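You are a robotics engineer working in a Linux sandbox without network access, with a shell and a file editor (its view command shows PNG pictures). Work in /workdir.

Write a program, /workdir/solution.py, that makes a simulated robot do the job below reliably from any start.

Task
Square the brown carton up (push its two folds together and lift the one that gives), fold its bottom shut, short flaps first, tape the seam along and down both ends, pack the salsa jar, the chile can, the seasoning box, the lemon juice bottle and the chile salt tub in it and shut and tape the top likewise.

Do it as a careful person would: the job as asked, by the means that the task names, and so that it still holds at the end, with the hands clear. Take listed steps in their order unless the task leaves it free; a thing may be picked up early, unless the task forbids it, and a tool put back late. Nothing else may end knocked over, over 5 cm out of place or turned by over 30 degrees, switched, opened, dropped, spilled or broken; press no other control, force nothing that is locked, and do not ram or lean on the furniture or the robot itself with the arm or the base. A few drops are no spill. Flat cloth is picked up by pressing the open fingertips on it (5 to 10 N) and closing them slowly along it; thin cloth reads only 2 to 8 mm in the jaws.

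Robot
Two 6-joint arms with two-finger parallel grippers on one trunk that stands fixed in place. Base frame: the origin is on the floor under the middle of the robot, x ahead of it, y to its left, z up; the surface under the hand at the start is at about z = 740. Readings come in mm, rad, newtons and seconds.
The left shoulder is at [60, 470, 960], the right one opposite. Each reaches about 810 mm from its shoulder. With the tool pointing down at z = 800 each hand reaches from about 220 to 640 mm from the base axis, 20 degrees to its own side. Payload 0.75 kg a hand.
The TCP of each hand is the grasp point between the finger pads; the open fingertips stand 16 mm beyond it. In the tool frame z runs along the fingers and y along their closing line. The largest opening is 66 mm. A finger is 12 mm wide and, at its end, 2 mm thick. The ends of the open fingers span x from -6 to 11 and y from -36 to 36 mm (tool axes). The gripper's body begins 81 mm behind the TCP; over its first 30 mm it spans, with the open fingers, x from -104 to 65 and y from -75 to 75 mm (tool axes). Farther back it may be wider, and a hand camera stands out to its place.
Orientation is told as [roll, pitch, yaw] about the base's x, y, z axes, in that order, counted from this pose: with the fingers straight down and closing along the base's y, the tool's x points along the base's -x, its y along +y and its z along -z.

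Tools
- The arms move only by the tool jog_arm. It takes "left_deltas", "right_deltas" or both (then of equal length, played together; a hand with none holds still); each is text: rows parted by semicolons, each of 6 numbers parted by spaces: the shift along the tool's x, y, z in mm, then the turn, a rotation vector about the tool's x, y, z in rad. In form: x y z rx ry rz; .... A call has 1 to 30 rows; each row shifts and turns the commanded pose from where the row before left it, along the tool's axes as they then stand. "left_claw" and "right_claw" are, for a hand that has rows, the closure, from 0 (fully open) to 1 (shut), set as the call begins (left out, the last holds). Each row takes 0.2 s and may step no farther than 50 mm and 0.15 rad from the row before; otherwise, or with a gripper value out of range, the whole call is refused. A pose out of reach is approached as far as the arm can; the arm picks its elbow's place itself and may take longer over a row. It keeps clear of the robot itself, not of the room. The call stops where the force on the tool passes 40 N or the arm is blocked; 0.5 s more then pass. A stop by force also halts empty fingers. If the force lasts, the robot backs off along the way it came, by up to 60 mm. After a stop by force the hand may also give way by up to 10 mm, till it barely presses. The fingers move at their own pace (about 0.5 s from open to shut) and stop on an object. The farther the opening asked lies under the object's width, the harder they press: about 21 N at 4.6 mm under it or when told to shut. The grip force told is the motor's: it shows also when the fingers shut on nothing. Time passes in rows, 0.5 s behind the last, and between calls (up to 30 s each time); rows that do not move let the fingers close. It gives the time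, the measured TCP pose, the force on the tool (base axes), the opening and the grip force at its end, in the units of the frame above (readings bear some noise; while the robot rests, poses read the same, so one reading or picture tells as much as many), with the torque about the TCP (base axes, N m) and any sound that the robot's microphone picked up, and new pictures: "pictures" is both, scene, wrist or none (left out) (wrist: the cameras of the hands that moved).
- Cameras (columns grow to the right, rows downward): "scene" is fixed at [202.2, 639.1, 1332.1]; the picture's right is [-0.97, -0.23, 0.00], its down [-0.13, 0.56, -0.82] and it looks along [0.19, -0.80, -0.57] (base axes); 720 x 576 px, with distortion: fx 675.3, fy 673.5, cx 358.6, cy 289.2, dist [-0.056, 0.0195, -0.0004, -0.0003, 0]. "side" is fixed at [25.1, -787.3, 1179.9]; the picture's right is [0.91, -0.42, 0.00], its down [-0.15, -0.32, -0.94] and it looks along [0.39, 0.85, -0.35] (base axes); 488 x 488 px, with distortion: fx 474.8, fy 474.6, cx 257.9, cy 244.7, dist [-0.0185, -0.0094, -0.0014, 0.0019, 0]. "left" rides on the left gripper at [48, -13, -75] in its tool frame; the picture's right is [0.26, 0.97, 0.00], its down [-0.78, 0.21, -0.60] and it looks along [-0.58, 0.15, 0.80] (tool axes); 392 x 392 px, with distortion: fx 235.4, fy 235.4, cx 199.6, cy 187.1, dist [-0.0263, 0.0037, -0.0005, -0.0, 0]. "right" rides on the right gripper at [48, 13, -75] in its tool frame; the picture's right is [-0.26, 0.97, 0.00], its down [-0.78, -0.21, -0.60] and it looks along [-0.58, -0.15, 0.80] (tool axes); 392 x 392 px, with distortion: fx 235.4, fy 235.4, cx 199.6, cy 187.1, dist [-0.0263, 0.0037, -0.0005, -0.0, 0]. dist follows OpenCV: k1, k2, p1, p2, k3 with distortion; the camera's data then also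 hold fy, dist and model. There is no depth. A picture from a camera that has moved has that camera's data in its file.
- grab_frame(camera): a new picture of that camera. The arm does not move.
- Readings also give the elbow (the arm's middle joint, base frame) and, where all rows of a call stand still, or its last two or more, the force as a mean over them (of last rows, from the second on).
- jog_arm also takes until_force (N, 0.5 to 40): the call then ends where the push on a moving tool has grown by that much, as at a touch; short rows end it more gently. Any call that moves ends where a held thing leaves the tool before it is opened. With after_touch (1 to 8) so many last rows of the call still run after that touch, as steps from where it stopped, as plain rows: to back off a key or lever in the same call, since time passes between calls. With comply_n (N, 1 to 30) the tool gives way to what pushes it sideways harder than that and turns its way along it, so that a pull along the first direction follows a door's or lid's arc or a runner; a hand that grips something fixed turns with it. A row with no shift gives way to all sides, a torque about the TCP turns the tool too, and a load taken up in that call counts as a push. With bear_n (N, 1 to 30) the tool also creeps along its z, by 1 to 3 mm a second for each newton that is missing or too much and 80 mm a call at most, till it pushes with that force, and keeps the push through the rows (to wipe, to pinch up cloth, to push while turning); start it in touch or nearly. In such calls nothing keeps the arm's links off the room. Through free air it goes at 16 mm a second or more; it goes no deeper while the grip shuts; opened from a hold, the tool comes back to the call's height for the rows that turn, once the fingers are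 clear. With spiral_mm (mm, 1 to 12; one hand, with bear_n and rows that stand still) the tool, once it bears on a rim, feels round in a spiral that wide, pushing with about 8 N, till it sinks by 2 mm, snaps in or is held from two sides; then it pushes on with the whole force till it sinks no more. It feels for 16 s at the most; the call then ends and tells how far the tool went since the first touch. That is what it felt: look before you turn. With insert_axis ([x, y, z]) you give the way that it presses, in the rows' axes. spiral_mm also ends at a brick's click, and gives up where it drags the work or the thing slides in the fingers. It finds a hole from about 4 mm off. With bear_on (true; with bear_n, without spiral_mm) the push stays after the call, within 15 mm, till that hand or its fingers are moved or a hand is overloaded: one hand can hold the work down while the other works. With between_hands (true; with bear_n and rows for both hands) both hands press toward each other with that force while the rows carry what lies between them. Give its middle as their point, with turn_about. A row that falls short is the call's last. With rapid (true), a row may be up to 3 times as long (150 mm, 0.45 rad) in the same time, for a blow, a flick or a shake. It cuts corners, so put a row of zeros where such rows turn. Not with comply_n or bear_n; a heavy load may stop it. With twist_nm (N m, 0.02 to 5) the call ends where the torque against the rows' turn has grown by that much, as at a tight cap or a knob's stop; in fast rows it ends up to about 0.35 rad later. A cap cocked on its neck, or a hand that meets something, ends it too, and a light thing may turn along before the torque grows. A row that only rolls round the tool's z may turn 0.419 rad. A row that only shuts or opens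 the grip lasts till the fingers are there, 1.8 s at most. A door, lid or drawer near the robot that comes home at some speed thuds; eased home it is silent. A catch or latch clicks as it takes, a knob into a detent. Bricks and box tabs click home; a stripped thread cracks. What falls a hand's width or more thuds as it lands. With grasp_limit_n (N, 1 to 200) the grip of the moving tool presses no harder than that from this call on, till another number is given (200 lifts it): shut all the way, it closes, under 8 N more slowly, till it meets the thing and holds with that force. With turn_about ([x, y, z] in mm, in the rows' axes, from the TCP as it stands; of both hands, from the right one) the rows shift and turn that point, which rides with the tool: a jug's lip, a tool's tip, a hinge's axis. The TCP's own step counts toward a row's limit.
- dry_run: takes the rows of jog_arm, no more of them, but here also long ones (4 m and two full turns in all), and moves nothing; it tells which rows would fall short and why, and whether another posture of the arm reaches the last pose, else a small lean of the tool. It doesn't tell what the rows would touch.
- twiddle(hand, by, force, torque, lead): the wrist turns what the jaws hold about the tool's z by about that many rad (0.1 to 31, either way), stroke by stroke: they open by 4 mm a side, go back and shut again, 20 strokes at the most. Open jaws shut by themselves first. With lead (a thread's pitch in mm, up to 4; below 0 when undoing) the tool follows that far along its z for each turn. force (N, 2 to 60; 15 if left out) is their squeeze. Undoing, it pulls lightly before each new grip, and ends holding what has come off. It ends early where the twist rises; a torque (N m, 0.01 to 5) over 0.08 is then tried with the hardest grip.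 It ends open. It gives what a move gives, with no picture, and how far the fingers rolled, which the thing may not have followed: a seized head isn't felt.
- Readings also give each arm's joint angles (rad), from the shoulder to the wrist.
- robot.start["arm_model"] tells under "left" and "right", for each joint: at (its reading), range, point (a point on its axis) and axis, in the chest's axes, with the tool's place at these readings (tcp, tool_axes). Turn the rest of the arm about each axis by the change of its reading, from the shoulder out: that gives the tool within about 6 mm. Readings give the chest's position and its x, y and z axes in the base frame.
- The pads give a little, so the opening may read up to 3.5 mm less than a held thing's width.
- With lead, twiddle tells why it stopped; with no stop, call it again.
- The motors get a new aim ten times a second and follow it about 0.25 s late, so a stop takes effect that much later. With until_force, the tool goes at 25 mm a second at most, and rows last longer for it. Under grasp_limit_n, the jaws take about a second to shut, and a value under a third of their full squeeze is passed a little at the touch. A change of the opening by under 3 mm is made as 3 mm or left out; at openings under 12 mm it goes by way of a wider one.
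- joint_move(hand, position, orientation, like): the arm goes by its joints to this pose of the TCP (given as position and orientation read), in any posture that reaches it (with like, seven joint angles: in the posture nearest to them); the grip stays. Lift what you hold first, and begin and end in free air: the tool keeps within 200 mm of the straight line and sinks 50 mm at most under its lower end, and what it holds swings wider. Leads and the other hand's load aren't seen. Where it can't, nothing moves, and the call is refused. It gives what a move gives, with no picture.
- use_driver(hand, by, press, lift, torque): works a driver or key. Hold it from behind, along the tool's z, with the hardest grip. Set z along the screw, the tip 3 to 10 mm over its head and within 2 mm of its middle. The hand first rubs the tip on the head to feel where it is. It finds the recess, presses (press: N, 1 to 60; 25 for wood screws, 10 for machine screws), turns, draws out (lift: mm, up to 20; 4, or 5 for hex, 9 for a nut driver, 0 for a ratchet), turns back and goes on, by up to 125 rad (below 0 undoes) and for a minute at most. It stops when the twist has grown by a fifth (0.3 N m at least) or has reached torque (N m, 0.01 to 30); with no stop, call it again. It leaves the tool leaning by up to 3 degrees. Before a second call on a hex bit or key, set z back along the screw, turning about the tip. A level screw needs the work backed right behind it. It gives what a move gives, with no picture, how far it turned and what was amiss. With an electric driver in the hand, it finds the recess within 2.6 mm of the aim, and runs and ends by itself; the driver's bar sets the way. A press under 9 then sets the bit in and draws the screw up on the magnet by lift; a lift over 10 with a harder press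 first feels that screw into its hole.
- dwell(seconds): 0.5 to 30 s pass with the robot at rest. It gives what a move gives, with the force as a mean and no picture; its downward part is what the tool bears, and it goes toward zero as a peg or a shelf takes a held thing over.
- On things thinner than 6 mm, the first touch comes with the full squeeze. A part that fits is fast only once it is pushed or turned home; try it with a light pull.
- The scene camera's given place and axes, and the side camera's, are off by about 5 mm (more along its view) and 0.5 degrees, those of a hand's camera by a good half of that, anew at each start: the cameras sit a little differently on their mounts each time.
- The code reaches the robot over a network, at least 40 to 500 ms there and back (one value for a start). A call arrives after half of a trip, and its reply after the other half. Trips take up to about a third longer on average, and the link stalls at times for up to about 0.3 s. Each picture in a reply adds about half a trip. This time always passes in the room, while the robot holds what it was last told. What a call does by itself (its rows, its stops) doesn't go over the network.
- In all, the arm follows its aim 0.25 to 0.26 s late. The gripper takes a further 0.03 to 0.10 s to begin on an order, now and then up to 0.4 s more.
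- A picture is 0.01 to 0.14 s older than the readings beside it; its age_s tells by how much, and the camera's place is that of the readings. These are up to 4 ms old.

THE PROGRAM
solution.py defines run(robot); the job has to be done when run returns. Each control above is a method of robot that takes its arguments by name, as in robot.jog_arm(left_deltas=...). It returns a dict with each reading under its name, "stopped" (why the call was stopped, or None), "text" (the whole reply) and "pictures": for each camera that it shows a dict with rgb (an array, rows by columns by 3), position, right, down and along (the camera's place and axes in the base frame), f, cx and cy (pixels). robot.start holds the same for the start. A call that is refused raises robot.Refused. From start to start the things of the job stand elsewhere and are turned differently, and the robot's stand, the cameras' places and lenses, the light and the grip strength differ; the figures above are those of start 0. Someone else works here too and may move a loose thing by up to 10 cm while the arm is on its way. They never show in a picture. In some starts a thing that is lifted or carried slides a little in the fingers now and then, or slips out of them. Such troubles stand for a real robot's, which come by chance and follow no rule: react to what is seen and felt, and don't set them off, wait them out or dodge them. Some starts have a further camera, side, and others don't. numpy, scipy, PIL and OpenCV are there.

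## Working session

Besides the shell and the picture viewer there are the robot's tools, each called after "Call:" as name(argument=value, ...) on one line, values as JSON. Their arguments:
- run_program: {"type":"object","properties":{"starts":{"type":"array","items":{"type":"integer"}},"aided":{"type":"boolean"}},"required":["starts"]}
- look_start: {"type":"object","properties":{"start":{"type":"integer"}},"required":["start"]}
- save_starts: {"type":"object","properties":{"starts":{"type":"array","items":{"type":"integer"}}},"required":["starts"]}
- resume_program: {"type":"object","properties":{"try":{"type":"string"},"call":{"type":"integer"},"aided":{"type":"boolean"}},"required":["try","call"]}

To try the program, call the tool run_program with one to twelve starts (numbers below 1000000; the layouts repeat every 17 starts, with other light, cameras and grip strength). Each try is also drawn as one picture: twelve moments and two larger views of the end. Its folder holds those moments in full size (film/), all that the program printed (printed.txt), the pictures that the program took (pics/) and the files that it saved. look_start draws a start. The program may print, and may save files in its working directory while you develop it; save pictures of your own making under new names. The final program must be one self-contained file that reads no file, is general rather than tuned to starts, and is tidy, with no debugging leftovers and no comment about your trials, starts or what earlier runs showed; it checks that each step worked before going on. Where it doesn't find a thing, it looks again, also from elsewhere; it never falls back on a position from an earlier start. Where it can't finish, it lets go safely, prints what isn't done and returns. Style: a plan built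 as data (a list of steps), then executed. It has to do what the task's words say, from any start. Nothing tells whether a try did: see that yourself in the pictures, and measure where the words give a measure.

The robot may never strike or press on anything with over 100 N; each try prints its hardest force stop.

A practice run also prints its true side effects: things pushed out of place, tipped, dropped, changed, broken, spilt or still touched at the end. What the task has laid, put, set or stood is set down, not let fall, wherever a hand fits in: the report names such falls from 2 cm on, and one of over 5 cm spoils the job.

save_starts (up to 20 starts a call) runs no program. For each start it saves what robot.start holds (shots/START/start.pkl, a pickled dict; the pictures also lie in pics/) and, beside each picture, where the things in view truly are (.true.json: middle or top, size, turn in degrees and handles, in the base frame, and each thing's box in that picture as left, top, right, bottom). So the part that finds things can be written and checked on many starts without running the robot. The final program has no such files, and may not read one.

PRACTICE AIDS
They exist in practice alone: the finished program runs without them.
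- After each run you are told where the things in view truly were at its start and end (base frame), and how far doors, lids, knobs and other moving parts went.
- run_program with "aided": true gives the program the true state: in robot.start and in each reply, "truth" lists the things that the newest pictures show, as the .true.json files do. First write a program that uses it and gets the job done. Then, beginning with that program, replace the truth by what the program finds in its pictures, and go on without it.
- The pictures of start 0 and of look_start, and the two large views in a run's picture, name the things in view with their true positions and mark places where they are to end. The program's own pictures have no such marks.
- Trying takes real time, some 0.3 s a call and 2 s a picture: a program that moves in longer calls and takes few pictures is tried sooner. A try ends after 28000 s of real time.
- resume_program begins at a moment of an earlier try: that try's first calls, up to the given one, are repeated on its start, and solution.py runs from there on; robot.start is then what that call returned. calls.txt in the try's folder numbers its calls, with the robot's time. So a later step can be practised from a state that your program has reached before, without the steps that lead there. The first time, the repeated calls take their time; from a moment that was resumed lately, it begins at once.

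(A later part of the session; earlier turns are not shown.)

```bash
cd /workdir && cat runs/101_start7/printed.txt | cut -c1-260; cat src/m_turn.py; cat src/h_job.py
```

```text
state 100_start7/job_00851.1.npy 0.0
  L39 t=857 C 242,2,795 y87 t90 a=87 LT=62 RT=60 jar 356,48,785 can 347,-46,777 box 312,3,783 bottle 271,-59,789 tub 277,58,788 |l tip 362,59,875 d-3,0,-3 F-7,6,5 g66 |r tip 350,-68,872 d-0,-1,0 F-6,-7,6 g66
  L41 t=859 C 242,2,795 y87 t90 a=87 LT=92 RT=91 jar 356,48,785 can 347,-46,777 box 312,3,783 bottle 271,-59,789 tub 277,58,788 |l tip 359,52,852 d-2,-0,0 F-5,5,8 g66 |r tip 351,-62,850 d-1,1,2 F-6,-5,6 g66
  L41 t=862 C 241,2,795 y87 t90 a=87 BT=12 LT=97 RT=97 jar 355,48,785 can 346,-45,777 box 311,3,783 bottle 270,-59,789 tub 276,58,788 |l tip 356,48,862 d-8,-5,5 F10,-6,-1 g66 |r tip 349,-58,861 d-7,6,6 F4,-2,-3 g66
  L41 t=865 C 235,3,795 y86 t90 a=87 BT=28 LT=96 RT=97 jar 349,48,785 can 339,-45,777 box 305,4,783 bottle 263,-58,789 tub 270,59,788 |l tip 344,46,868 d-9,-6,5 F11,-6,-2 g66 |r tip 338,-53,868 d-8,6,5 F9,5,-2 g66
  L41 t=867 C 220,4,795 y86 t90 a=87 BT=20 LT=85 RT=88 jar 335,49,785 can 325,-44,777 box 290,5,783 bottle 249,-57,789 tub 256,60,788 |l tip 330,46,872 d-6,-3,7 F11,-6,-5 g66 |r tip 323,-51,871 d-5,2,8 F8,6,-2 g66
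  L41 t=869 C 220,4,795 y86 t90 a=87 BT=32 LT=84 RT=88 jar 335,49,785 can 325,-44,777 box 290,5,783 bottle 249,-57,789 tub 256,60,788 |l tip 314,50,868 d-7,-2,2 F10,-8,-3 g66 |r tip 307,-54,867 d-6,3,3 F9,6,-2 g66
  L41 t=871 C 220,4,795 y86 t90 a=87 BT=55 LT=85 RT=89 jar 334,49,785 can 325,-44,777 box 290,5,783 bottle 249,-57,789 tub 255,60,788 |l tip 304,55,861 d-6,-0,-2 F5,-5,6 g66 |r tip 297,-57,859 d-6,1,-0 F5,5,7 g66
  L41 t=873 C 220,4,795 y86 t90 a=87 BT=89 LT=90 RT=90 jar 334,49,785 can 325,-44,777 box 290,5,783 bottle 249,-57,789 tub 255,60,788 |l tip 300,58,851 d-2,0,-2 F0,-1,9 g66 |r tip 294,-61,850 d-4,0,-1 F2,2,10 g66
  L42 t=876 C 220,4,795 y86 t90 a=87 BT=43 LT=83 RT=88 jar 334,49,785 can 325,-44,777 box 290,5,783 bottle 249,-57,789 tub 255,60,788 |l tip 321,72,948 d-0,1,2 F0,-1,-7 g66 |r tip 309,-76,947 d3,-1,3 F0,2,-7 g66
== 22 fold the far top flap over them (28s, cpu 1) t=878.7 t=879 C 220,4,795 y86 t90 a=87 BT=43 LT=83 RT=88 jar 334,49,785 can 325,-44,777 box 290,5,783 bottle 249,-57,789 tub 255,60,788
   belief C 212,3,797 y86 up [ 0.  1. -0.] a=89 BB=90 BT=41 FB=90 LB=91 LT=82 RB=92 RT=87
  L162 t=888 C 220,4,795 y86 t90 a=87 BT=43 LT=83 RT=88 jar 334,49,785 can 325,-44,777 box 290,5,783 bottle 249,-57,789 tub 255,60,788 |l tip 205,10,911 d2,2,-6 F-6,8,3 g0 |r tip 323,-10,896 d1,-1,-0 F4,2,3 g0
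  L166 t=890 C 220,4,795 y86 t90 a=87 BT=75 LT=88 RT=89 jar 334,49,785 can 325,-44,777 box 290,5,783 bottle 249,-57,789 tub 255,60,788 |l tip 205,10,911 d2,3,-6 F-5,8,2 g0 |r tip 304,-15,864 d1,5,11 F4,0,6 g0
  L166 t=892 C 222,7,795 y85 t90 a=87 BT=90 FT=17 LT=90 RT=90 jar 338,49,785 can 326,-43,777 box 292,6,783 bottle 250,-55,789 tub 259,62,788 |l tip 227,10,909 d-1,1,-5 F-10,7,1 g0 |r tip 304,-14,849 d-4,5,7 F3,2,7 g0
  L166 t=895 C 222,7,795 y85 t90 a=87 BT=90 FT=35 LT=90 RT=90 jar 338,49,785 can 326,-43,777 box 292,6,783 bottle 250,-55,789 tub 259,62,788 |l tip 245,8,897 d-1,2,-1 F-11,8,4 g0 |r tip 304,-14,849 d-4,5,7 F2,2,7 g0
  L166 t=897 C 222,7,795 y85 t90 a=87 BT=90 FT=53 LT=90 RT=90 jar 338,49,785 can 326,-43,777 box 292,6,783 bottle 250,-55,789 tub 259,62,788 |l tip 256,7,884 d1,3,-0 F-8,6,6 g0 |r tip 304,-14,849 d-4,4,7 F2,1,7 g0
  L166 t=899 C 222,7,795 y85 t90 a=87 BT=90 FT=70 LT=90 RT=90 jar 338,49,785 can 326,-43,777 box 292,6,783 bottle 250,-55,789 tub 259,62,788 |l tip 265,6,869 d-1,3,1 F-7,6,8 g0 |r tip 304,-14,849 d-4,4,7 F1,1,7 g0
  L166 t=902 C 222,7,795 y85 t90 a=87 BT=90 FT=84 LT=90 RT=90 jar 338,49,785 can 326,-43,777 box 292,6,783 bottle 250,-55,789 tub 259,62,788 |l tip 268,6,856 d-0,3,-0 F0,-1,8 g0 |r tip 303,-15,848 d-3,5,8 F2,1,7 g0
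  L168 t=904 C 222,7,795 y85 t90 a=87 BT=52 FT=42 LT=88 RT=89 jar 338,49,785 can 326,-43,777 box 292,6,783 bottle 250,-55,789 tub 259,62,788 |l tip 237,9,930 d-4,2,1 F1,-1,-7 g0 |r tip 334,-14,931 d0,2,0 F0,1,-7 g0
== 23 fold the long top flaps (28s, cpu 1) t=906.4 t=906 C 222,7,795 y85 t90 a=87 BT=52 FT=42 LT=88 RT=89 jar 338,49,785 can 326,-43,777 box 292,6,783 bottle 250,-55,789 tub 259,62,788
   belief C 212,5,797 y85 up [ 0.  1. -0.] a=89 BB=90 BT=52 FB=90 FT=45 LB=91 LT=82 RB=92 RT=87
  L48 t=913 C 222,7,795 y85 t90 a=87 BT=52 FT=42 LT=88 RT=89 jar 338,49,785 can 326,-43,777 box 292,6,783 bottle 250,-55,789 tub 259,62,788 |r tip 262,-309,803 d0,3,-3 F1,-0,5 g66
  L50 t=917 C 222,7,795 y85 t90 a=87 BT=52 FT=42 LT=88 RT=89 jar 338,49,785 can 326,-43,777 box 292,6,783 bottle 250,-55,789 tub 259,62,788 |r tip 261,-305,754 d1,-2,-2 F2,1,4 g66
  L72 t=924 C 222,7,795 y85 t90 a=87 BT=52 FT=42 LT=88 RT=89 jar 338,49,785 can 326,-43,777 box 292,6,783 bottle 250,-55,789 tub 259,62,788 |r tip 357,-297,967 d5,-0,2 F-8,-4,-7 g22
  L73 t=927 C 222,7,795 y85 t90 a=87 BT=52 FT=42 LT=88 RT=89 jar 338,49,785 can 326,-43,777 box 292,6,783 bottle 250,-55,789 tub 259,62,788
  L186 t=946 C 222,7,795 y85 t90 a=87 BT=52 FT=43 LT=88 RT=89 jar 338,49,785 can 326,-43,777 box 292,6,783 bottle 250,-55,789 tub 259,62,788 |l tip 289,70,890 d2,2,-7 F1,-0,6 g66
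  L187 t=948 C 222,7,795 y85 t90 a=87 BT=84 FT=79 LT=89 RT=90 jar 338,49,785 can 326,-43,777 box 292,6,783 bottle 250,-55,789 tub 259,62,788 |l tip 285,70,857 d5,2,0 F2,-3,15 g65
  L149 t=951 C 222,7,795 y85 t90 a=87 BT=84 FT=79 LT=89 RT=90 jar 338,49,785 can 326,-43,777 box 292,6,783 bottle 250,-55,789 tub 259,62,788 |l tip 285,70,856 d5,1,1 F2,-3,13 g65
  L124 t=956 C 222,7,795 y85 t90 a=87 BT=90 FT=90 LT=90 RT=90 jar 338,49,785 can 326,-43,777 box 292,6,783 bottle 250,-55,789 tub 259,62,788 |l tip 284,73,851 d6,-1,6 F2,-4,7 g66
  L124 t=957 C 222,7,795 y85 t90 a=87 BT=90 FT=90 LT=90 RT=90 jar 338,49,785 can 326,-43,777 box 292,6,783 bottle 250,-55,789 tub 259,62,788 |l tip 284,73,851 d6,-1,6 F1,-4,8 g66
  L124 t=960 C 222,7,795 y85 t90 a=87 BT=90 FT=90 LT=90 RT=90 jar 338,49,785 can 326,-43,777 box 292,6,783 bottle 250,-55,789 tub 259,62,788 |l tip 283,72,851 d7,-0,6 F2,-3,8 g66
  L124 t=963 C 222,7,795 y85 t90 a=87 BT=90 FT=90 LT=90 RT=90 jar 338,49,785 can 326,-43,777 box 292,6,783 bottle 250,-55,789 tub 259,62,788 |l tip 283,72,851 d7,-0,6 F2,-3,9 g66
  L124 t=967 C 222,7,795 y85 t90 a=87 BT=90 FT=90 LT=90 RT=90 jar 338,49,785 can 326,-43,777 box 292,6,783 bottle 250,-55,789 tub 259,62,788 |l tip 284,72,851 d6,-0,6 F2,-3,8 g66
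  L124 t=969 C 222,7,795 y85 t90 a=87 BT=90 FT=90 LT=90 RT=90 jar 338,49,785 can 326,-43,777 box 292,6,783 bottle 250,-55,789 tub 259,62,788 |l tip 284,72,851 d6,-0,6 F1,-2,8 g66
  L124 t=972 C 222,7,795 y85 t90 a=87 BT=90 FT=90 LT=90 RT=90 jar 338,49,785 can 326,-43,777 box 292,6,783 bottle 250,-55,789 tub 259,62,788 |l tip 284,72,851 d6,-0,6 F1,-3,8 g66
  L124 t=976 C 222,7,795 y85 t90 a=87 BT=90 FT=90 LT=90 RT=90 jar 338,49,785 can 326,-43,777 box 292,6,783 bottle 250,-55,789 tub 259,62,788 |l tip 284,72,851 d6,-0,6 F1,-3,8 g66 |r tip 251,-341,974 d-3,3,-3 F1,1,-0 g22
  L124 t=978 C 222,8,795 y85 t90 a=87 BT=90 FT=90 LT=90 RT=90 jar 338,50,785 can 326,-42,777 box 293,7,782 bottle 250,-54,789 tub 259,63,788 |l tip 285,73,851 d5,-1,6 F-0,1,10 g66 |r tip 251,-320,944 d-4,3,1 F-1,-13,3 g23
  L124 t=980 C 222,8,795 y85 t90 a=87 BT=90 FT=90 LT=90 RT=90 jar 338,50,785 can 326,-42,777 box 293,7,782 bottle 250,-54,789 tub 259,63,788 |l tip 284,74,851 d6,-2,6 F0,1,11 g66 |r tip 250,-320,940 d-5,4,1 F-0,-13,2 g23
  L124 t=982 C 222,9,795 y85 t90 a=87 BT=90 FT=90 LT=90 RT=90 jar 338,51,785 can 326,-42,777 box 293,8,782 bottle 250,-53,789 tub 259,63,788 |l tip 284,74,851 d6,-2,6 F-1,0,10 g66 |r tip 251,-319,929 d-7,4,-0 F0,-14,1 g24
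  L124 t=986 C 222,9,795 y85 t90 a=87 BT=90 FT=90 LT=90 RT=90 jar 338,51,785 can 326,-42,777 box 293,8,782 bottle 250,-53,789 tub 259,63,788 |l tip 284,74,851 d6,-2,6 F0,-0,10 g66 |r tip 251,-271,993 d-2,2,-4 F4,-4,-10 g24
  L124 t=991 C 222,9,795 y85 t90 a=87 BT=90 FT=90 LT=90 RT=90 jar 338,51,785 can 326,-42,777 box 293,8,782 bottle 250,-53,789 tub 259,64,788 |l tip 285,74,851 d5,-2,6 F1,0,10 g66
  L162 t=995 C 222,9,795 y85 t90 a=87 BT=90 FT=90 LT=90 RT=90 jar 338,51,785 can 326,-42,777 box 293,8,782 bottle 250,-53,789 tub 259,64,788 |l tip 285,74,851 d5,-2,6 F1,-0,10 g66
  L191 t=997 C 222,9,795 y85 t90 a=87 BT=90 FT=90 LT=90 RT=90 jar 338,51,785 can 326,-42,777 box 293,8,782 bottle 250,-53,789 tub 259,64,788 |l tip 289,72,917 d2,-1,0 F2,-1,-7 g66
  L91 t=1004 C 222,9,795 y85 t90 a=87 BT=90 FT=90 LT=90 RT=90 jar 338,51,785 can 326,-42,777 box 293,8,782 bottle 250,-53,789 tub 259,64,788 |l tip 288,71,920 d2,1,-3 F2,-3,-4 g66 |r tip 369,-301,962 d-2,2,-6 F7,5,2 g22
  L92 t=1008 C 222,9,795 y85 t90 a=87 BT=90 FT=90 LT=90 RT=90 jar 338,51,785 can 326,-42,777 box 293,8,782 bottle 250,-53,789 tub 259,64,788 |l tip 289,71,920 d1,0,-3 F2,-3,-5 g66 |r tip 252,-308,796 d-3,-2,-3 F1,0,3 g22
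  L93 t=1011 C 222,9,795 y85 t90 a=87 BT=90 FT=90 LT=90 RT=90 jar 338,51,785 can 326,-42,777 box 293,8,782 bottle 250,-53,789 tub 259,64,788 |l tip 289,71,920 d1,0,-3 F2,-3,-4 g66 |r tip 247,-307,764 d-2,-3,-3 F1,1,4 g22
  L97 t=1014 C 222,9,795 y85 t90 a=87 BT=90 FT=90 LT=90 RT=90 jar 338,51,785 can 326,-42,777 box 293,8,782 bottle 250,-53,789 tub 259,64,788 |l tip 290,71,922 d1,1,-5 F1,-3,-2 g66 |r tip 247,-306,845 d-2,-4,-4 F0,2,-9 g66
taped [73. 70. 74. 71. 74. 71. 74. 71. 72. 70. 72. 70. 71. 70. 72. 71. 72. 76. 59. 59. 57. 56. 53. 51.]
== 24 tape half of the top (114s, cpu 1) t=1020.7 t=1021 C 222,9,795 y85 t90 a=87 BT=90 FT=90 LT=90 RT=90 jar 338,51,785 can 326,-42,777 box 293,8,782 tub 259,64,788
   belief C 212,5,797 y84 up [ 0.  1. -0.] a=89 BB=90 BT=90 FB=90 FT=90 LB=91 LT=82 RB=92 RT=87
  L67 t=1027 C 222,9,795 y85 t90 a=87 BT=90 FT=90 LT=90 RT=90 jar 338,51,785 can 326,-42,777 box 293,8,782 tub 259,64,788 |l tip 294,123,827 d2,0,2 F-5,4,5 g0 |r tip 274,-122,829 d-2,-1,-0 F-3,-4,5 g0
  L68 t=1030 C 222,7,795 y85 t90 a=87 BT=90 FT=90 LT=90 RT=90 jar 338,50,785 can 326,-43,777 box 293,6,782 tub 259,62,788 |l tip 319,110,822 d-7,-6,2 F6,6,-5 g0 |r tip 319,-109,820 d-7,5,5 F-7,-12,6 g0
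  L70 t=1033 C 222,7,795 y85 t90 a=87 BT=90 FT=90 LT=90 RT=90 jar 338,50,785 can 326,-43,777 box 293,7,782 tub 259,62,788 |l tip 313,180,864 d-1,-0,3 F6,-3,-8 g0 |r tip 311,-178,863 d1,-2,4 F6,3,-9 g0
  L67 t=1041 C 222,7,795 y85 t90 a=87 BT=90 FT=90 LT=90 RT=90 jar 338,50,785 can 326,-43,777 box 293,7,782 tub 259,62,788 |l tip 298,124,829 d-1,1,0 F-4,3,6 g0 |r tip 276,-119,829 d-1,-4,1 F-4,-4,5 g0
  L68 t=1045 C 222,8,795 y85 t90 a=87 BT=90 FT=90 LT=90 RT=90 jar 338,50,785 can 326,-42,777 box 293,7,782 tub 259,63,788 |l tip 319,110,826 d-6,-6,-1 F-1,10,3 g0 |r tip 318,-108,823 d-6,4,2 F-7,-11,6 g0
  L70 t=1048 C 222,8,795 y85 t90 a=87 BT=90 FT=90 LT=90 RT=90 jar 338,50,785 can 326,-42,777 box 293,7,782 tub 259,63,788 |l tip 312,180,868 d0,0,-1 F6,-3,-8 g0 |r tip 309,-179,865 d3,-1,2 F6,3,-8 g0
  L15 t=1055 C 222,8,795 y85 t90 a=87 BT=90 FT=90 LT=90 RT=90 jar 338,50,785 can 326,-42,777 box 293,7,782 tub 259,63,788 |l tip 394,81,822 d2,0,-3 F1,-1,5 g0 |r tip 177,-74,823 d-1,-4,-4 F2,0,4 g0
  L16 t=1062 C 317,-67,795 y179 t90 a=87 BT=90 FT=90 LT=90 RT=90 jar 268,46,785 can 361,39,777 box 314,3,782 tub 260,-34,788 |l tip 224,80,822 d-1,-2,-3 F-4,7,3 g0 |r tip 405,-77,820 d-4,-1,-1 F-9,-7,3 g0
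  L20 t=1065 C 317,-67,795 y179 t90 a=87 BT=90 FT=90 LT=90 RT=90 jar 268,45,785 can 361,39,777 box 314,3,782 tub 260,-34,788 |l tip 221,103,893 d2,-1,-1 F0,-1,-7 g0 |r tip 403,-101,890 d-2,-1,2 F1,1,-8 g0
  L15 t=1078 C 317,-67,795 y179 t90 a=87 BT=90 FT=90 LT=90 RT=90 |l tip 448,54,819 d-2,4,-0 F1,-1,4 g0 |r tip 174,-49,830 d-1,-3,-11 F-0,-6,12 g0
  L16 t=1084 C 349,-32,795 y-111 t90 a=87 BT=90 FT=90 LT=90 RT=90 |l tip 262,110,817 d-4,3,2 F7,-6,-1 g0 |r tip 371,-113,824 d-5,-0,-5 F-8,-5,2 g0
  L20 t=1087 C 349,-32,795 y-111 t90 a=87 BT=90 FT=90 LT=90 RT=90 |l tip 259,131,891 d-1,6,1 F2,-1,-8 g0 |r tip 370,-137,895 d-4,-0,-3 F3,3,-5 g0
   1099.8 right hand out of reach, approached as far as the arm can: row 4 (row 4: the arm would meet the robot's body; short by 8.0 mm and 0.0 rad)
  L15 t=1100 C 349,-32,795 y-111 t90 a=87 BT=90 FT=90 LT=90 RT=90 |l tip 400,36,816 d-1,0,3 F1,-1,4 g0 |r tip 146,-54,831 d-0,-4,-12 F1,-1,5 g0
  L16 t=1108 C 321,74,795 y-1 t90 a=87 BT=90 FT=90 LT=90 RT=90 |l tip 224,77,818 d-1,1,1 F-3,8,5 g0 |r tip 404,-78,828 d-3,0,-9 F-10,-9,2 g0
  L20 t=1111 C 321,74,795 y-1 t90 a=87 BT=90 FT=90 LT=90 RT=90 |l tip 224,98,892 d-1,4,-0 F1,-1,-8 g0 |r tip 403,-100,897 d-2,-2,-5 F0,1,-7 g0
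  L15 t=1119 C 321,74,795 y-1 t90 a=87 BT=90 FT=90 LT=90 RT=90 |l tip 449,59,817 d1,-2,2 F2,-1,5 g0 |r tip 183,-60,819 d-4,3,0 F1,-0,3 g0
  L16 t=1126 C 312,78,795 y5 t90 a=87 BT=90 FT=90 LT=90 RT=90 |l tip 257,116,817 d1,-3,2 F7,-8,-5 g0 |r tip 369,-115,816 d-3,2,3 F-8,-5,3 g0
  L20 t=1128 C 312,78,795 y5 t90 a=87 BT=90 FT=90 LT=90 RT=90 |l tip 257,138,890 d1,-1,2 F0,-1,-8 g0 |r tip 369,-135,887 d-3,-2,5 F1,1,-8 g0
FAILED 25 turn the carton round
m_turn.py", line 30, in turn_round / spin(job) / m_turn.py", line 22, in spin / job.observe() / h_job.py", line 73, in observe / raise Trouble('the carton is not where it should be') / built.Trouble: the carton is not where it should be / 
 t=1133 C 312,78,795 y5 t90 a=87 BT=90 FT=90 LT=90 RT=90
   belief C 240,0,797 y89 up [ 0.  1. -0.] a=89 BB=90 BT=90 FB=90 FT=90 LB=91 LT=82 RB=92 RT=87
def spin(job):
    """Push two opposite corners round, until the wall that faces the robot faces to the right."""
    rig, carton = job.rig, job.carton
    middles, frames, halves = carton.plates()
    wall = int(np.argmin(frames[:4, 0, 2]))
    out, shift = unit(level(frames[wall][:, 2])), level(BENCH - carton.middle)
    depth, width, swing = norm(middles[wall] - carton.middle), halves[wall][0], wrap(-90 - bearing(out))

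    def pushers(share, off, height=22.0):
        arm = about(2, rad(swing * share)) @ ((depth + off) * out + (width - 16) * cross(UP, out))
        return {hand: tip_at(carton.middle + shift * share + SIDE[hand] * arm + height * UP,
                             leaning(heading(90 * SIDE[hand]), 32, -AHEAD)) for hand in HANDS}

    rig.travel(pushers(0, 30, 85), claw=dict.fromkeys(HANDS, 0))
    rig.go(pushers(0, 30), step=16)
    rig.go(*[pushers(share, 6 + 10 * (1 - share)) for share in np.linspace(0, 1, 7)], step=10)
    lag = wrap(bearing(job.arms['right'].target[0] - job.arms['left'].target[0]) - bearing(job.arms['right'].pose[0] - job.arms['left'].pose[0]))
    if lag > 1.5:
        rig.go(pushers(1 + min(lag, 8) / swing, 6), step=5)
    rig.go(pushers(1, 24), pushers(1, 30, 95), step=16)
    job.believe(carton.changed({'yaw': swing, 'x': shift[0], 'y': shift[1]}))
    job.observe()


def turn_round(job):
    """Turn the standing carton until its other end is at the right."""
    centre(job)
    wanted = -np.sign(job.carton.frame[1, 0])
    for attempt in range(6):
        spin(job)
        if wanted * job.carton.frame[1, 0] > np.cos(rad(12)):
            return
    raise Trouble('the carton could not be turned round')


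def clasping(point, along, roll, off):
    """A grip on the carton's short walls: the right fingertips are a pivot, the left ones have rolled it so far."""
    far = cross(UP, along)
    return {'left': tip_at(point - (109 + off) * along, axes(along, x=-mix(far, -UP, roll))),
            'right': tip_at(point + (110 + off) * along, leaning(-along, 66, -far))}


def turn_over(job):
    """Clasp the empty carton between both hands, roll it half a turn and set it down on its bottom."""
    rig, right = job.rig, heading(-90)
    goal = BENCH + (TABLE_Z + 57.0) * UP
    for attempt in range(3):
        carton, (middle, along, _) = job.carton, standing(job.carton)
        first, last = middle - 34 * UP, goal + 34 * UP
        squeeze = {hand: -5.0 * SIDE[hand] * along for hand in HANDS}
        rig.travel(clasping(first + 45 * UP, along, 0, 32), claw={'left': 40, 'right': 0})
        rig.go(clasping(first, along, 0, 12), step=14)
        rig.settle(*HANDS, within=2.5)
        rig.go(clasping(first, along, 0, -7), step=5, push=squeeze)
        way = [clasping(level(first + (last - first) * k / 6) + 890 * UP, unit(along + (right - along) * k / 6), 30 * k, -7) for k in range(7)]
        rig.go(*way, clasping(last + 14 * UP, right, 180, -7), step=12, swing=0.1, push=squeeze)
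        rig.go(clasping(last - 4 * UP, right, 180, -7), step=5, push=squeeze)
        rig.go(clasping(last, right, 180, 16), clasping(last + 70 * UP, right, 180, 40), step=14)
        job.believe(Carton(goal, turn(np.pi * right) @ about(2, rad(-90 - bearing(along))) @ carton.frame, carton.angles))
        job.observe(dict.fromkeys(FLAPS[4:], (-12, 12)))
        if job.carton.frame[2, 1] > 0.9:
            return
    raise Trouble('the carton could not be turned over')
class Job:
    """What is known of the things on the table, and the rig that works on them."""

    def __init__(self, robot):
        self.rig = Rig(robot)
        self.arms = self.rig.arms
        self.carton, self.gun, self.groceries = None, tape_gun(), {thing.name: thing for thing in groceries()}
        self.pictures, self.site, self.gun_home = [], None, None

    def views(self, pictures):
        return [(picture, self.rig.calibration.camera(picture)) for picture in pictures]

    def look(self, station):
        """Pictures by the hands of a station."""
        self.rig.travel(station, claw={hand: 66 for hand in station})
        return [self.rig.picture(hand) for hand in station]

    def rest(self, *hands):
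        self.rig.travel({hand: rest_pose(hand) for hand in hands or HANDS})

    def note(self, thing):
        self.rig.things[thing.name] = thing.blocks()

    def believe(self, carton):
        self.carton = carton
        self.rig.things['carton'] = carton.blocks()

    def accept(self, fit):
        """Believe a fit of the carton if it is good; tells whether it is."""
        good = fit.score() > 0.42 and fit.counts.sum() > 60
        if good:
            self.believe(fit.carton)
        return good

    def viewpoint(self, hand, at, distance=290.0, azimuths=(60, 90, 120), elevations=(55, 68)):
        """A pose near the present one from which a hand's camera sees a point; azimuths count toward its side."""
        rig, found = self.rig, []
        for azimuth, elevation, side in itertools.product(azimuths, elevations, range(0, 360, 45)):
            pose = view_pose(hand, at + distance * mix(heading(-SIDE[hand] * azimuth), UP, elevation), at, heading(side))
            if rig.posture(hand, pose, 0.15) is not None:
                found.append((rig.effort(hand, pose), pose))
        for _, pose in sorted(found, key=lambda one: one[0]):
            if rig.workable(hand, [pose], but=()) > 30:
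                return pose
        raise Trouble(f'the {hand} hand cannot get a view')

    def locate(self, pictures, angles, reach, tilt=False):
        """The fit of the carton to pictures; `angles` gives the range of each angle that is not known."""
        views, carton = self.views(pictures), self.carton
        if reach > 40:
            carton = search(views, carton, reach, 32, 8.0)[0]
        spread = {'x': 10, 'y': 10, 'yaw': 4, **({'z': 5, 'roll': 4, 'pitch': 4} if tilt else {})}
        for attempt in range(2):
            if attempt == 0 and reach:
                carton = search(views, carton, min(reach, 24), 10, 4.0)[0]
            for name, (low, high) in angles.items():
                carton = scan(views, carton, name, np.arange(low, high + 1, 3.0 if name == 'walls' else 4.0))
            fit = Fit(self.rig.calibration, pictures, carton, {**spread, **dict.fromkeys(angles, 6)}).refine()
            carton = fit.carton
            if not angles:
                break
        return fit

    def observe(self, angles=None, hands=HANDS, reach=24, tilt=False, distances=(290, 350), **where):
        """Look at the carton with the hands' cameras and bring what is believed of it up to date."""
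        angles, pictures = angles or {}, []
        for distance, reach in zip(distances, (reach, 130)):
            pictures += self.look({hand: self.viewpoint(hand, self.carton.middle, distance, **where) for hand in hands})
            pictures += [self.rig.picture(camera) for camera in self.rig.fixed_cameras if reach > 40]
            fit = self.locate(pictures, angles, reach, tilt)
            if self.accept(fit):
                return fit
        raise Trouble('the carton is not where it should be')

    def seek(self, thing, near=None, floor=TABLE_Z):
        """Look for a thing again, from ever more places."""
        taken = [block for other in [self.gun, *self.groceries.values()] if other is not thing and other.foot is not None
                 for block in other.blocks()]
        spots = [(430, 200), (430, -150), (560, 200), (560, -150), (280, 280), (300, -330)]
        pictures = [self.rig.picture(camera) for camera in self.rig.fixed_cameras]
        for at in ([] if near is None else [near] * 2) + [np.array([*spot, TABLE_Z]) for spot in spots]:
            hand = 'left' if at[1] > -20 else 'right'
            azimuths = (90, 130, 170) if len(pictures) % 2 else (50, 90, 130)
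            pictures += self.look({hand: self.viewpoint(hand, at, 300, azimuths)})
            if any(thing.find(self.views(pictures), z, taken=taken) for z in {floor, TABLE_Z}):
                self.note(thing)
                return
            if hand == 'right':
                self.rest(hand)
        raise Trouble(f'the {thing.name} was not found')


def mirrored(hand, place, at, side):
    """A view that is given for the left hand, for either hand."""
    flip = np.array([1, -SIDE[hand], 1])
    return view_pose(hand, place * flip, np.array([*at, TABLE_Z]) * flip, heading(side) * flip)


def balance_colours(job):
    """Take each camera's colour cast from how it shows the flat carton."""
    points = job.carton.middle + Block((0, 0, 0), (150, 100, 5)).skin(20) @ job.carton.frame.T
    for camera, cast in job.rig.casts.items():
        tones = [np.empty((0, 3))]
        for picture, pose in job.views(picture for picture in job.pictures if picture.camera == camera):
            pixels, depth = picture.project(points, pose)
            tones.append(picture.sample(picture.tones, pixels[None])[0][picture.shows(pixels, depth)])
        if len(np.vstack(tones)) > 60:
            cast[:] = np.clip(np.median(np.vstack(tones), axis=0)[1:] - [0.24, 0.38], -0.08, 0.08)


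def find_flat_carton(job, pictures):
    """The best fit of the flat carton to pictures whose cameras may be some degrees off."""
    guesses = [search([view], flat_carton((350, -60), -90), (130, 200), 48, 8.0) for view in job.views(pictures)]
    guesses.sort(key=lambda guess: -sum(score for other, score in guesses + [guess] if norm(other.middle - guess[0].middle) < 45))
    fits = []
    for guess, _ in guesses[:3]:
        fits.append(Fit(job.rig.calibration, job.pictures, guess, {'x': 25, 'y': 25, 'yaw': 5}).from_afar())
        if fits[-1].score() > 0.5:
            break
    return max(fits, key=Fit.score)


def survey(job):
    """Look over the table, find the flat carton, and learn from its edges what the readings are off by."""
    rig = job.rig
    rig.things['unknown'] = [Block((450, 0, TABLE_Z), (300, 500, 90)), Block((700, 0, 900), (90, 500, 200))]
    for hand in HANDS:
        rig.anchor(hand)
    job.pictures = job.look({hand: mirrored(hand, (330, 300, 1040), (540, 170), 0) for hand in HANDS})
    over = job.look({hand: mirrored(hand, (250, 170, 1090), (420, 40), 0) for hand in HANDS})
    over += job.look({hand: mirrored(hand, (230, 360, 1070), (370, at), 0) for hand, at in (('left', 200), ('right', 290))})
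    fixed = [rig.picture(camera) for camera in rig.fixed_cameras]
    job.pictures += over + fixed
    fit = find_flat_carton(job, over[:2] + fixed)
    require(fit.score() > 0.35, 'the flat carton was not found')
    middle = fit.carton.middle
    for hand in HANDS[::-1]:
        flip = np.array([1, -SIDE[hand], 1])
        for place, side in (((30, 90, 170), 45), ((-90, 90, 170), 0), ((-90, 100, 160), 135), ((30, 90, 160), 225), ((-90, 260, 240), 270)):
            pose = view_pose(hand, middle + place * flip, middle, heading(side) * flip)
            if (rig.workable(hand, [pose], but=(), room=0.12) or 0) > 20:
                job.pictures += job.look({hand: pose})
    fit = Fit(rig.calibration, job.pictures, fit.carton, {'x': 25, 'y': 25, 'yaw': 5}).from_afar()
    require(fit.score() > 0.45, 'the edges of the flat carton do not fit')
    fit.keep()
    job.believe(fit.carton)
    balance_colours(job)


def find_things(job):
    """Find the tape gun and the groceries."""
    views, taken = job.views(job.pictures), []
    for thing in [job.gun, *job.groceries.values()]:
        if not thing.find(views[:8] if thing is job.gun else views, taken=taken):
            job.seek(thing)
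        job.note(thing)
        taken += thing.blocks()
    behind = max(thing.foot[0] for thing in job.groceries.values())
    job.rig.things['unknown'] = [Block((behind + 150, 0, 960), (70, 500, 130)), Block((behind + 130, 0, 800), (70, 500, 60))]
    roll = job.gun.blocks()[1].middle
    job.site = np.array([302.0, np.clip(roll[1] + 410, 95, 140), TABLE_Z])
    job.gun_home, job.pictures = (job.gun.foot, job.gun.yaw), []
```

View /workdir/runs/101_start7/film.png

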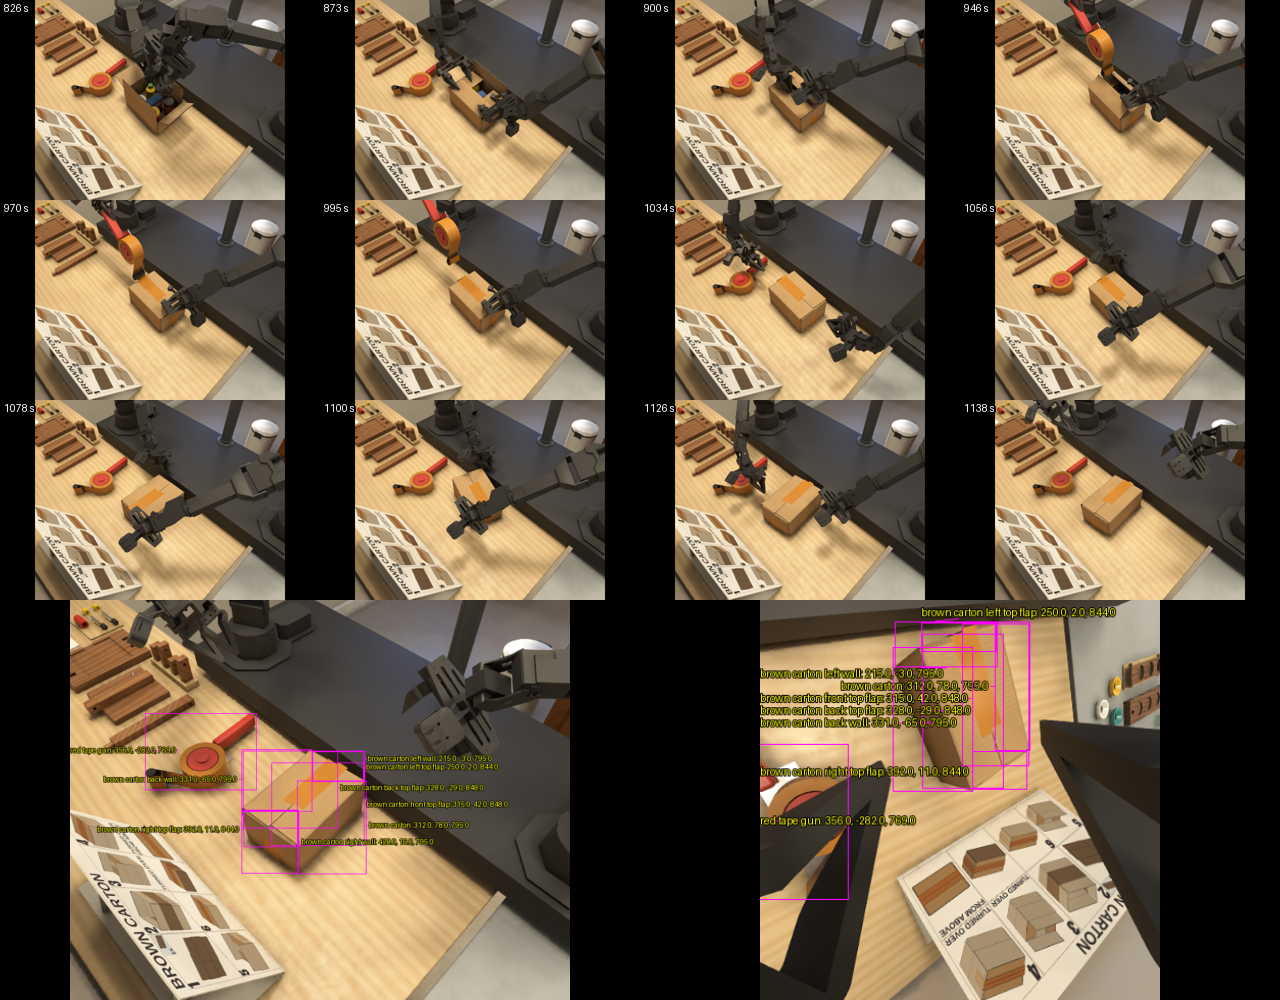

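```bash
cd /workdir && cat src/a_math.py src/f_rig.py
```

```text
import itertools

import cv2
import numpy as np
from scipy.optimize import minimize
from scipy.spatial.transform import Rotation

UP = np.array([0.0, 0.0, 1.0])
AHEAD = np.array([1.0, 0.0, 0.0])
HANDS = ('left', 'right')
SIDE = {'left': -1, 'right': 1}
OTHER = {'left': 'right', 'right': 'left'}
TOOL_AT_REST = np.diag([-1.0, 1.0, -1.0])


class Trouble(Exception):
    """A step did not work."""


def rad(degrees):
    return np.radians(degrees)


def unit(v):
    v = np.asarray(v, float)
    return v / np.linalg.norm(v)


def norm(v):
    return float(np.linalg.norm(v))


def cross(a, b):
    return np.array([a[1] * b[2] - a[2] * b[1], a[2] * b[0] - a[0] * b[2], a[0] * b[1] - a[1] * b[0]])


def turn(vector):
    """Rotation matrix of a rotation vector."""
    return cv2.Rodrigues(np.asarray(vector, float))[0]


def turn_of(matrix):
    """Rotation vector of a rotation matrix."""
    return Rotation.from_matrix(matrix).as_rotvec()


def about(axis, angle):
    """Rotation matrix about the x, y or z axis (0, 1, 2)."""
    c, s = np.cos(angle), np.sin(angle)
    i, j = (axis + 1) % 3, (axis + 2) % 3
    m = np.eye(3)
    m[i, i], m[i, j], m[j, i], m[j, j] = c, -s, s, c
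    return m


def heading(degrees):
    return np.array([np.cos(rad(degrees)), np.sin(rad(degrees)), 0.0])


def mix(a, b, degrees):
    """The direction that lies so many degrees from a toward b."""
    return np.cos(rad(degrees)) * np.asarray(a) + np.sin(rad(degrees)) * np.asarray(b)


def wrap(degrees, period=360):
    return (degrees + period / 2) % period - period / 2


def axes(z, x=None, y=None):
    """Axes with this z, and with x or y as near to the given one as can be."""
    z = unit(z)
    if x is None:
        x = cross(y, z)
    x = unit(x - z * np.dot(x, z))
    return np.column_stack([x, cross(z, x), z])


def line(a, b, step=30.0, swing=0.1, count=None):
    """Poses from a (left out) to b, evenly spaced."""
    w = turn_of(a[1].T @ b[1])
    count = count or max(1, int(np.ceil(max(norm(b[0] - a[0]) / step, norm(w) / swing))))
    return [(a[0] + (b[0] - a[0]) * k / count, a[1] @ turn(w * k / count)) for k in range(1, count + 1)]


def shifted(pose, change):
    """A pose moved along and turned about its own axes."""
    return pose[0] + pose[1] @ change[:3], pose[1] @ turn(change[3:])


def raised(pose, by):
    return pose[0] + np.asarray(by) * (UP if np.isscalar(by) else 1), pose[1]


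def backed(pose, by):
    """A tool's pose drawn back along its fingers."""
    return pose[0] - by * pose[1][:, 2], pose[1]


def tip_at(point, frame, side=0.0):
    """The tool's pose that brings the fingertips, or the tip that lies so far along the tool's y, to a point."""
    return point - frame @ [0.0, side, 16.0], frame


def level(v):
    return np.array([v[0], v[1], 0.0])


def bearing(v):
    return float(np.degrees(np.arctan2(v[1], v[0])))


def ramp(values, zero, one):
    return np.clip((values - zero) / (one - zero), 0, 1)


def require(condition, trouble):
    if not condition:
        raise Trouble(trouble)


class Block:
    """A box whose upright edges may be rounded, up to a cylinder."""

    def __init__(self, middle, half, frame=np.eye(3), rounding=0.0):
        self.middle, self.half = np.array(middle, float), np.array(half, float)
        self.frame, self.rounding = frame, rounding

    def distance(self, points):
        d = np.abs((points - self.middle) @ self.frame) - self.half
        x, y = d[..., 0] + self.rounding, d[..., 1] + self.rounding
        flat = np.hypot(np.maximum(x, 0), np.maximum(y, 0)) + np.minimum(np.maximum(x, y), 0) - self.rounding
        return np.hypot(np.maximum(flat, 0), np.maximum(d[..., 2], 0)) + np.minimum(np.maximum(flat, d[..., 2]), 0)

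    def moved(self, place, frame):
        return Block(place + frame @ self.middle, self.half, frame @ self.frame, self.rounding)

    def corners(self):
        return self.middle + (np.array(list(itertools.product((-1, 1), repeat=3))) * self.half) @ self.frame.T

    def skin(self, spacing):
        """Points all over the box's faces."""
        grid = np.array(list(itertools.product(*[np.linspace(-1, 1, int(2 * h / spacing) + 2) for h in self.half])))
        return self.middle + (grid[np.abs(grid).max(1) == 1] * self.half) @ self.frame.T


TABLE_Z, LEDGE_Z = 740.0, 833.0
LEDGE = Block((-135, 0, 808), (300, 600, 25))
class Arm:
    """One arm: where it truly is, and what it must be told to get somewhere in spite of sag and friction."""
    STIFFNESS = np.array([100.0, 240.0, 300.0, 70.0, 125.0, 30.0])

    def __init__(self, hand, linkage, calibration, start):
        self.hand, self.linkage, self.calibration = hand, linkage, calibration
        self.lag = np.array([[0, 2.3], [-15, 10], [-7, 8], [0, 4], [0, 4], [0, 3.5]]) / 1000
        self.doubt = np.tile(np.diag([6e-3, 2e-3]) ** 2, (6, 1, 1))
        self.way, self.push = np.zeros(6), np.zeros(3)
        self.carry([])
        self.note(start)
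        self.aim, self.told = self.read, self.read + self.lag[:, 0]

    def note(self, reply):
        self.read = np.array(reply[f'{self.hand}_joint angles'])[Linkage.JOINTS]
        self.gap, self.grip = reply[f'{self.hand}_finger_gap'], reply[f'{self.hand}_gripper_force']
        self.force = np.array(reply.get(f'{self.hand}_mean force', reply[f'{self.hand}_wrist_force']))

    def carry(self, blocks, point=(0.0, 0.0, 0.0)):
        """Note what the hand holds, as blocks in the tool's axes, and the point that it presses with."""
        self.cargo, self.load, self.point = blocks, [block.skin(15) for block in blocks], np.array(point)

    @property
    def joints(self):
        return self.read + self.calibration.zero(self.hand)

    @property
    def goal(self):
        """The true joint angles that the arm was last sent to."""
        return self.aim + self.calibration.zero(self.hand)

    @property
    def pose(self):
        return self.linkage.pose(self.joints)

    @property
    def target(self):
        return self.linkage.pose(self.goal)

    def tip(self, side=0.0):
        place, frame = self.pose
        return place + frame @ [0.0, side, 16.0]

    def row(self, q, push, limit):
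        """The row that sends the arm to true joint angles, where it presses with a force."""
        aim = q - self.calibration.zero(self.hand)
        self.way = np.clip(self.way + (aim - self.aim) / 0.0015, -1, 1)
        told = aim + self.lag[:, 0] + self.lag[:, 1] * self.way
        if push.any():
            told = told + self.linkage.jacobian(q, self.point).T @ push / 1000 / self.STIFFNESS
        before = self.linkage.pose(self.told)
        for share in (1.0, 0.9, 0.8, 0.6, 0.4, 0.2):
            reached = self.told + share * (told - self.told)
            after = self.linkage.pose(reached)
            row = np.r_[(after[0] - before[0]) @ before[1], turn_of(before[1].T @ after[1])]
            if norm(row[:3]) < 49.5 * limit and norm(row[3:]) < 0.149 * limit:
                break
        self.aim, self.told, self.push = aim, reached, push
        return ' '.join(f'{value:.5f}' for value in row)

    def learn(self):
        """Improve sag and friction from where the arm came to rest in free air."""
        for j in range(6):
            use = np.array([1.0, self.way[j]])
            self.doubt[j] += np.diag([3e-3, 2e-4]) ** 2
            gain = self.doubt[j] @ use / (use @ self.doubt[j] @ use + 1e-3 ** 2)
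            self.lag[j] += gain * (self.told[j] - self.read[j] - use @ self.lag[j])
            self.doubt[j] -= np.outer(gain, use @ self.doubt[j])
        self.lag[:, 1] = np.clip(self.lag[:, 1], 0.001, 0.016)

    def halt(self):
        """After a stop the robot takes the arm's place for its aim."""
        self.aim, self.told, self.push = self.read, self.read, np.zeros(3)
        self.doubt[:, 0, 0] += 6e-3 ** 2

    def blocks(self, q=None, laden=True):
        """The arm, the hand and what it holds as blocks."""
        elbow, wrist, place, frame = self.linkage.links(self.joints if q is None else q)
        parts = PALM[self.hand] + [Block((0, side * (self.gap / 2 + 12), -27), (18, 12, 43)) for side in (-1, 1)]
        limbs = [Block((a + b) / 2, (38, 38, norm(b - a) / 2 + 20), axes(b - a, x=UP + 0.01 * AHEAD), 25)
                 for a, b in ((self.linkage.shoulder, elbow), (elbow, wrist))]
        return limbs + [part.moved(place, frame) for part in parts + self.cargo * laden]

    def points(self, q, gap):
        """Points all over the hand and on what it carries."""
        place, frame = self.linkage.pose(q)
        return place + np.vstack([hand_points(self.hand, gap)] + self.load) @ frame.T


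class Rig:
    """Both arms and the cameras. Poses are true ones, in the base frame; a station maps hands to poses."""

    def __init__(self, robot):
        self.robot = robot
        linkages = {hand: Linkage(hand, robot.start) for hand in HANDS}
        self.calibration = Calibration(linkages)
        self.arms = {hand: Arm(hand, linkages[hand], self.calibration, robot.start) for hand in HANDS}
        self.fixed_cameras = [camera for camera in ('scene', 'side') if camera in robot.start['pictures']]
        self.things = {'ledge': [LEDGE], 'table': [Block((400, 0, TABLE_Z - 50), (900, 900, 50))]}
        self.casts = {camera: np.zeros(2) for camera in Calibration.SLOTS}
        self.heard = ''

    def note(self, reply):
        for arm in self.arms.values():
            arm.note(reply)
        self.heard += ' '.join(text for text in reply['text'].split('\n') if 'heard' in text)
        return reply

    def picture(self, camera):
        """A new picture, with what the arms cover marked."""
        reply = self.robot.grab_frame(camera=camera)
        own = self.arms.get(camera)
        picture = Picture(camera, reply['pictures'][camera], own.read if own else None, self.casts[camera])
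        pose = self.calibration.camera(picture)
        for arm in self.arms.values():
            if arm is own:
                place, frame = arm.pose
                for side in (-1, 1):
                    picture.hide(place + finger_points(arm.gap, side) @ frame.T, pose, 8)
            else:
                for block in arm.blocks(laden=False):
                    picture.hide(block.corners(), pose, 4)
        return picture

    def play(self, paths, claw=None, push=None, **options):
        """Run the arms through lists of true joint angles. Tells why they were stopped, if they were."""
        count = max(len(path) for path in paths.values())
        before = {hand: self.arms[hand].push for hand in paths}
        for first in range(0, count, 30):
            call = dict(options)
            for hand, path in paths.items():
                last = np.array((push or {}).get(hand, np.zeros(3)), float)
                call[f'{hand}_deltas'] = '; '.join(
                    self.arms[hand].row(path[min(k, len(path) - 1)], last + (before[hand] - last) * max(1 - (k + 1) / min(count, 4), 0),
                                        3 if options.get('rapid') else 1) for k in range(first, min(first + 30, count)))
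                if hand in (claw or {}):
                    call[f'{hand}_claw'] = float(np.clip(1 - claw[hand] / 66, 0, 1))
            stopped = self.note(self.robot.jog_arm(**call))['stopped']
            if stopped:
                for hand in paths:
                    self.arms[hand].halt()
                require('until_force' in options, f'the arm was stopped: {stopped}')
                return stopped
        return None

    def anchor(self, hand):
        """Rows only ever shift the robot's aim; this move by the joints sets it, so that it is known."""
        arm = self.arms[hand]
        told = arm.aim + arm.lag[:, 0] + arm.lag[:, 1] * arm.way
        place, frame = arm.linkage.pose(told)
        angles = Rotation.from_matrix(frame @ TOOL_AT_REST).as_euler('xyz')
        self.note(self.robot.joint_move(hand=hand, position=place.tolist(), orientation=angles.tolist(),
                                        like=np.insert(told, 2, 0.0).tolist()))
        arm.told = told

    def joint_path(self, hand, poses, q=None):
        """The joint angles along poses, or None if the arm cannot follow them."""
        linkage, path = self.arms[hand].linkage, [self.arms[hand].goal if q is None else q]
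        for pose in poses:
            q = linkage.nearest(pose, path[-1])
            if q is None or linkage.room(q - self.calibration.zero(hand)) < 0.02 or np.abs(q - path[-1]).max() > 0.6:
                return None
            path.append(q)
        return path[1:]

    def go(self, *stations, step=30.0, swing=0.1, **options):
        """Move in straight lines through stations. `claw` maps hands to openings, `push` to forces."""
        poses = {hand: [self.arms[hand].target] for hand in stations[0]}
        for station in stations:
            count = max(len(line(poses[hand][-1], station[hand], step, swing)) for hand in poses)
            for hand, way in poses.items():
                way += line(way[-1], station[hand], count=count)
        paths = {hand: self.joint_path(hand, way[1:]) for hand, way in poses.items()}
        require(all(paths.values()), 'a pose is out of reach')
        return self.play(paths, **options)

    def shift(self, shifts, **options):
        return self.go({hand: raised(self.arms[hand].target, by) for hand, by in shifts.items()}, **options)

    def claw(self, openings, rows=1, **options):
        paths = {hand: [self.arms[hand].goal] * rows for hand in openings}
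        return self.play(paths, claw=openings, push={hand: self.arms[hand].push for hand in openings}, **options)

    def settle(self, *hands, within=1.8, tries=2):
        """In free air, correct what sag and friction have left."""
        for attempt in range(tries + 1):
            astray = []
            for hand in hands:
                arm = self.arms[hand]
                arm.learn()
                if norm(arm.pose[0] - arm.target[0]) > within and attempt < tries:
                    missing = arm.aim - arm.read
                    arm.way = np.where(np.abs(missing) > 0.0012, np.sign(missing), arm.way)
                    astray.append(hand)
            hands = astray
            if not hands:
                return
            self.play({hand: [self.arms[hand].goal] for hand in hands})

    def clearance(self, hand, path, gap, blocks):
        """The least distance between a hand and some blocks along a path."""
        points = np.vstack([self.arms[hand].points(q, gap) for q in path])
        low, high = points.min(0), points.max(0)
        least = 100.0
        for block in blocks:
            extent = np.abs(block.frame) @ block.half + least
            if (block.middle - extent < high).all() and (block.middle + extent > low).all():
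                near = points[(np.abs(points - block.middle) < extent).all(1)]
                least = min(least, block.distance(near).min()) if len(near) else least
        return least

    def obstacles(self, *but):
        return [block for name, blocks in self.things.items() if name not in but for block in blocks]

    def posture(self, hand, pose, room=0.08):
        """True joint angles for a pose with some room to the limits, or None."""
        linkage = self.arms[hand].linkage
        q = linkage.posture(pose)
        return q if q is not None and linkage.room(q - self.calibration.zero(hand)) > room else None

    def workable(self, hand, poses, gap=66.0, but=None, room=0.08):
        """How well a hand can run through poses: its least clearance (mm, up to 100), or None if it cannot."""
        q = self.posture(hand, poses[0], room)
        way = [step for a, b in zip(poses, poses[1:]) for step in line(a, b, 25, 0.12)]
        path = None if q is None else self.joint_path(hand, poses[:1] + way, q)
        if path is None or min(self.arms[hand].linkage.room(q - self.calibration.zero(hand)) for q in path) < room:
            return None
        return 100.0 if but is None else self.clearance(hand, path, gap, self.obstacles(*but))

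    def effort(self, hand, pose, start=None):
        """About how many seconds a hand takes to get to a pose."""
        q = self.arms[hand].linkage.posture(pose)
        return float(np.abs((q - (self.arms[hand].goal if start is None else start)) * [2, 2, 2, 1, 1, 1]).max())

    def sweep(self, hand, postures, pace):
        """Joint angles that run evenly from posture to posture."""
        linkage, path = self.arms[hand].linkage, []
        for a, b in zip(postures, postures[1:]):
            poses = [linkage.pose(a + (b - a) * k / 6) for k in range(7)]
            need = max(max(norm(q[0] - p[0]) / 34, norm(turn_of(p[1].T @ q[1])) / 0.115) for p, q in zip(poses, poses[1:]))
            count = int(np.ceil(max(6 * need, np.abs(b - a).max() / 0.13, 0.1) / pace))
            path += [a + (b - a) * k / count for k in range(1, count + 1)]
        return path

    def route(self, hand, pose, gap, pace, blocks):
        """A free way to a pose: the direct one if that is clear, else one that first rises."""
        arm = self.arms[hand]
        first, last = arm.goal, self.posture(hand, pose, 0.03)
        require(last is not None, 'a pose is out of reach')
        margin = min([20.0] + [0.7 * self.clearance(hand, [q], gap, blocks) - 1 for q in (first, last)])
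        home = self.posture(hand, rest_pose(hand))
        ups = [[[]] + [[q] for q in (self.posture(hand, raised(end, by)) for by in (50, 110, 180)) if q is not None]
               for end in (arm.target, pose)]
        plans = [[first] + a + middle + b + [last] for a in ups[0] for b in ups[1] for middle in ([], [home])]
        for plan in sorted(plans, key=lambda qs: sum(np.abs((b - a) * [3, 3, 3, 1, 1, 1]).max() + 0.1 for a, b in zip(qs, qs[1:]))):
            if self.clearance(hand, self.sweep(hand, plan, 1.0), gap, blocks) >= margin:
                return self.sweep(hand, plan, pace)
        raise Trouble(f'no free way for the {hand} hand')

    def travel(self, station, claw=None, pace=1.9, within=None):
        """Move through free air to a station, round whatever is known to be in the way."""
        gaps = {hand: max(self.arms[hand].gap, (claw or {}).get(hand, 0)) for hand in station}
        others = {hand: [] if OTHER[hand] in station else self.arms[OTHER[hand]].blocks() for hand in station}
        paths = {hand: self.route(hand, pose, gaps[hand], pace, self.obstacles() + others[hand]) for hand, pose in station.items()}
        if len(paths) == 2:
            pairs = [[paths[hand][min(k, len(paths[hand]) - 1)] for hand in HANDS] for k in range(max(map(len, paths.values())))]
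            apart = [self.clearance('left', [a], gaps['left'], self.arms['right'].blocks(b)) for a, b in pairs]
            if min(apart) < min(30, apart[0] - 2, apart[-1] - 2):
                outer = max(HANDS, key=lambda hand: -SIDE[hand] * self.arms[hand].pose[0][1])
                self.travel({outer: rest_pose(outer)}, None, pace)
                for hand in (OTHER[outer], outer):
                    self.travel({hand: station[hand]}, claw, pace, within)
                return
        rest = int(pace > 1)
        self.play({hand: path + path[-1:] * rest for hand, path in paths.items()}, claw, **({'rapid': True} if rest else {}))
        self.settle(*station, within=within or 0, tries=2 if within else 0)


def rest_pose(hand):
    """Where a hand waits, clear of the work."""
    return np.array([270.0, -SIDE[hand] * 330.0, 1060.0]), axes(-UP, x=-AHEAD)


def view_pose(hand, place, at, side):
    """The tool's pose at a place whose camera, on the given side of the hand, sees a point clear of the fingers."""
    seat, sight = np.array([48.0, 13.0 * SIDE[hand], -75.0]), axes([-0.31, -0.08 * SIDE[hand], 0.95], x=AHEAD)
    place, frame = np.array(place, float), np.zeros((3, 3))
    for _ in range(3):
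        frame = axes(at - place - frame @ seat, x=side) @ sight.T
    return place, frame
```

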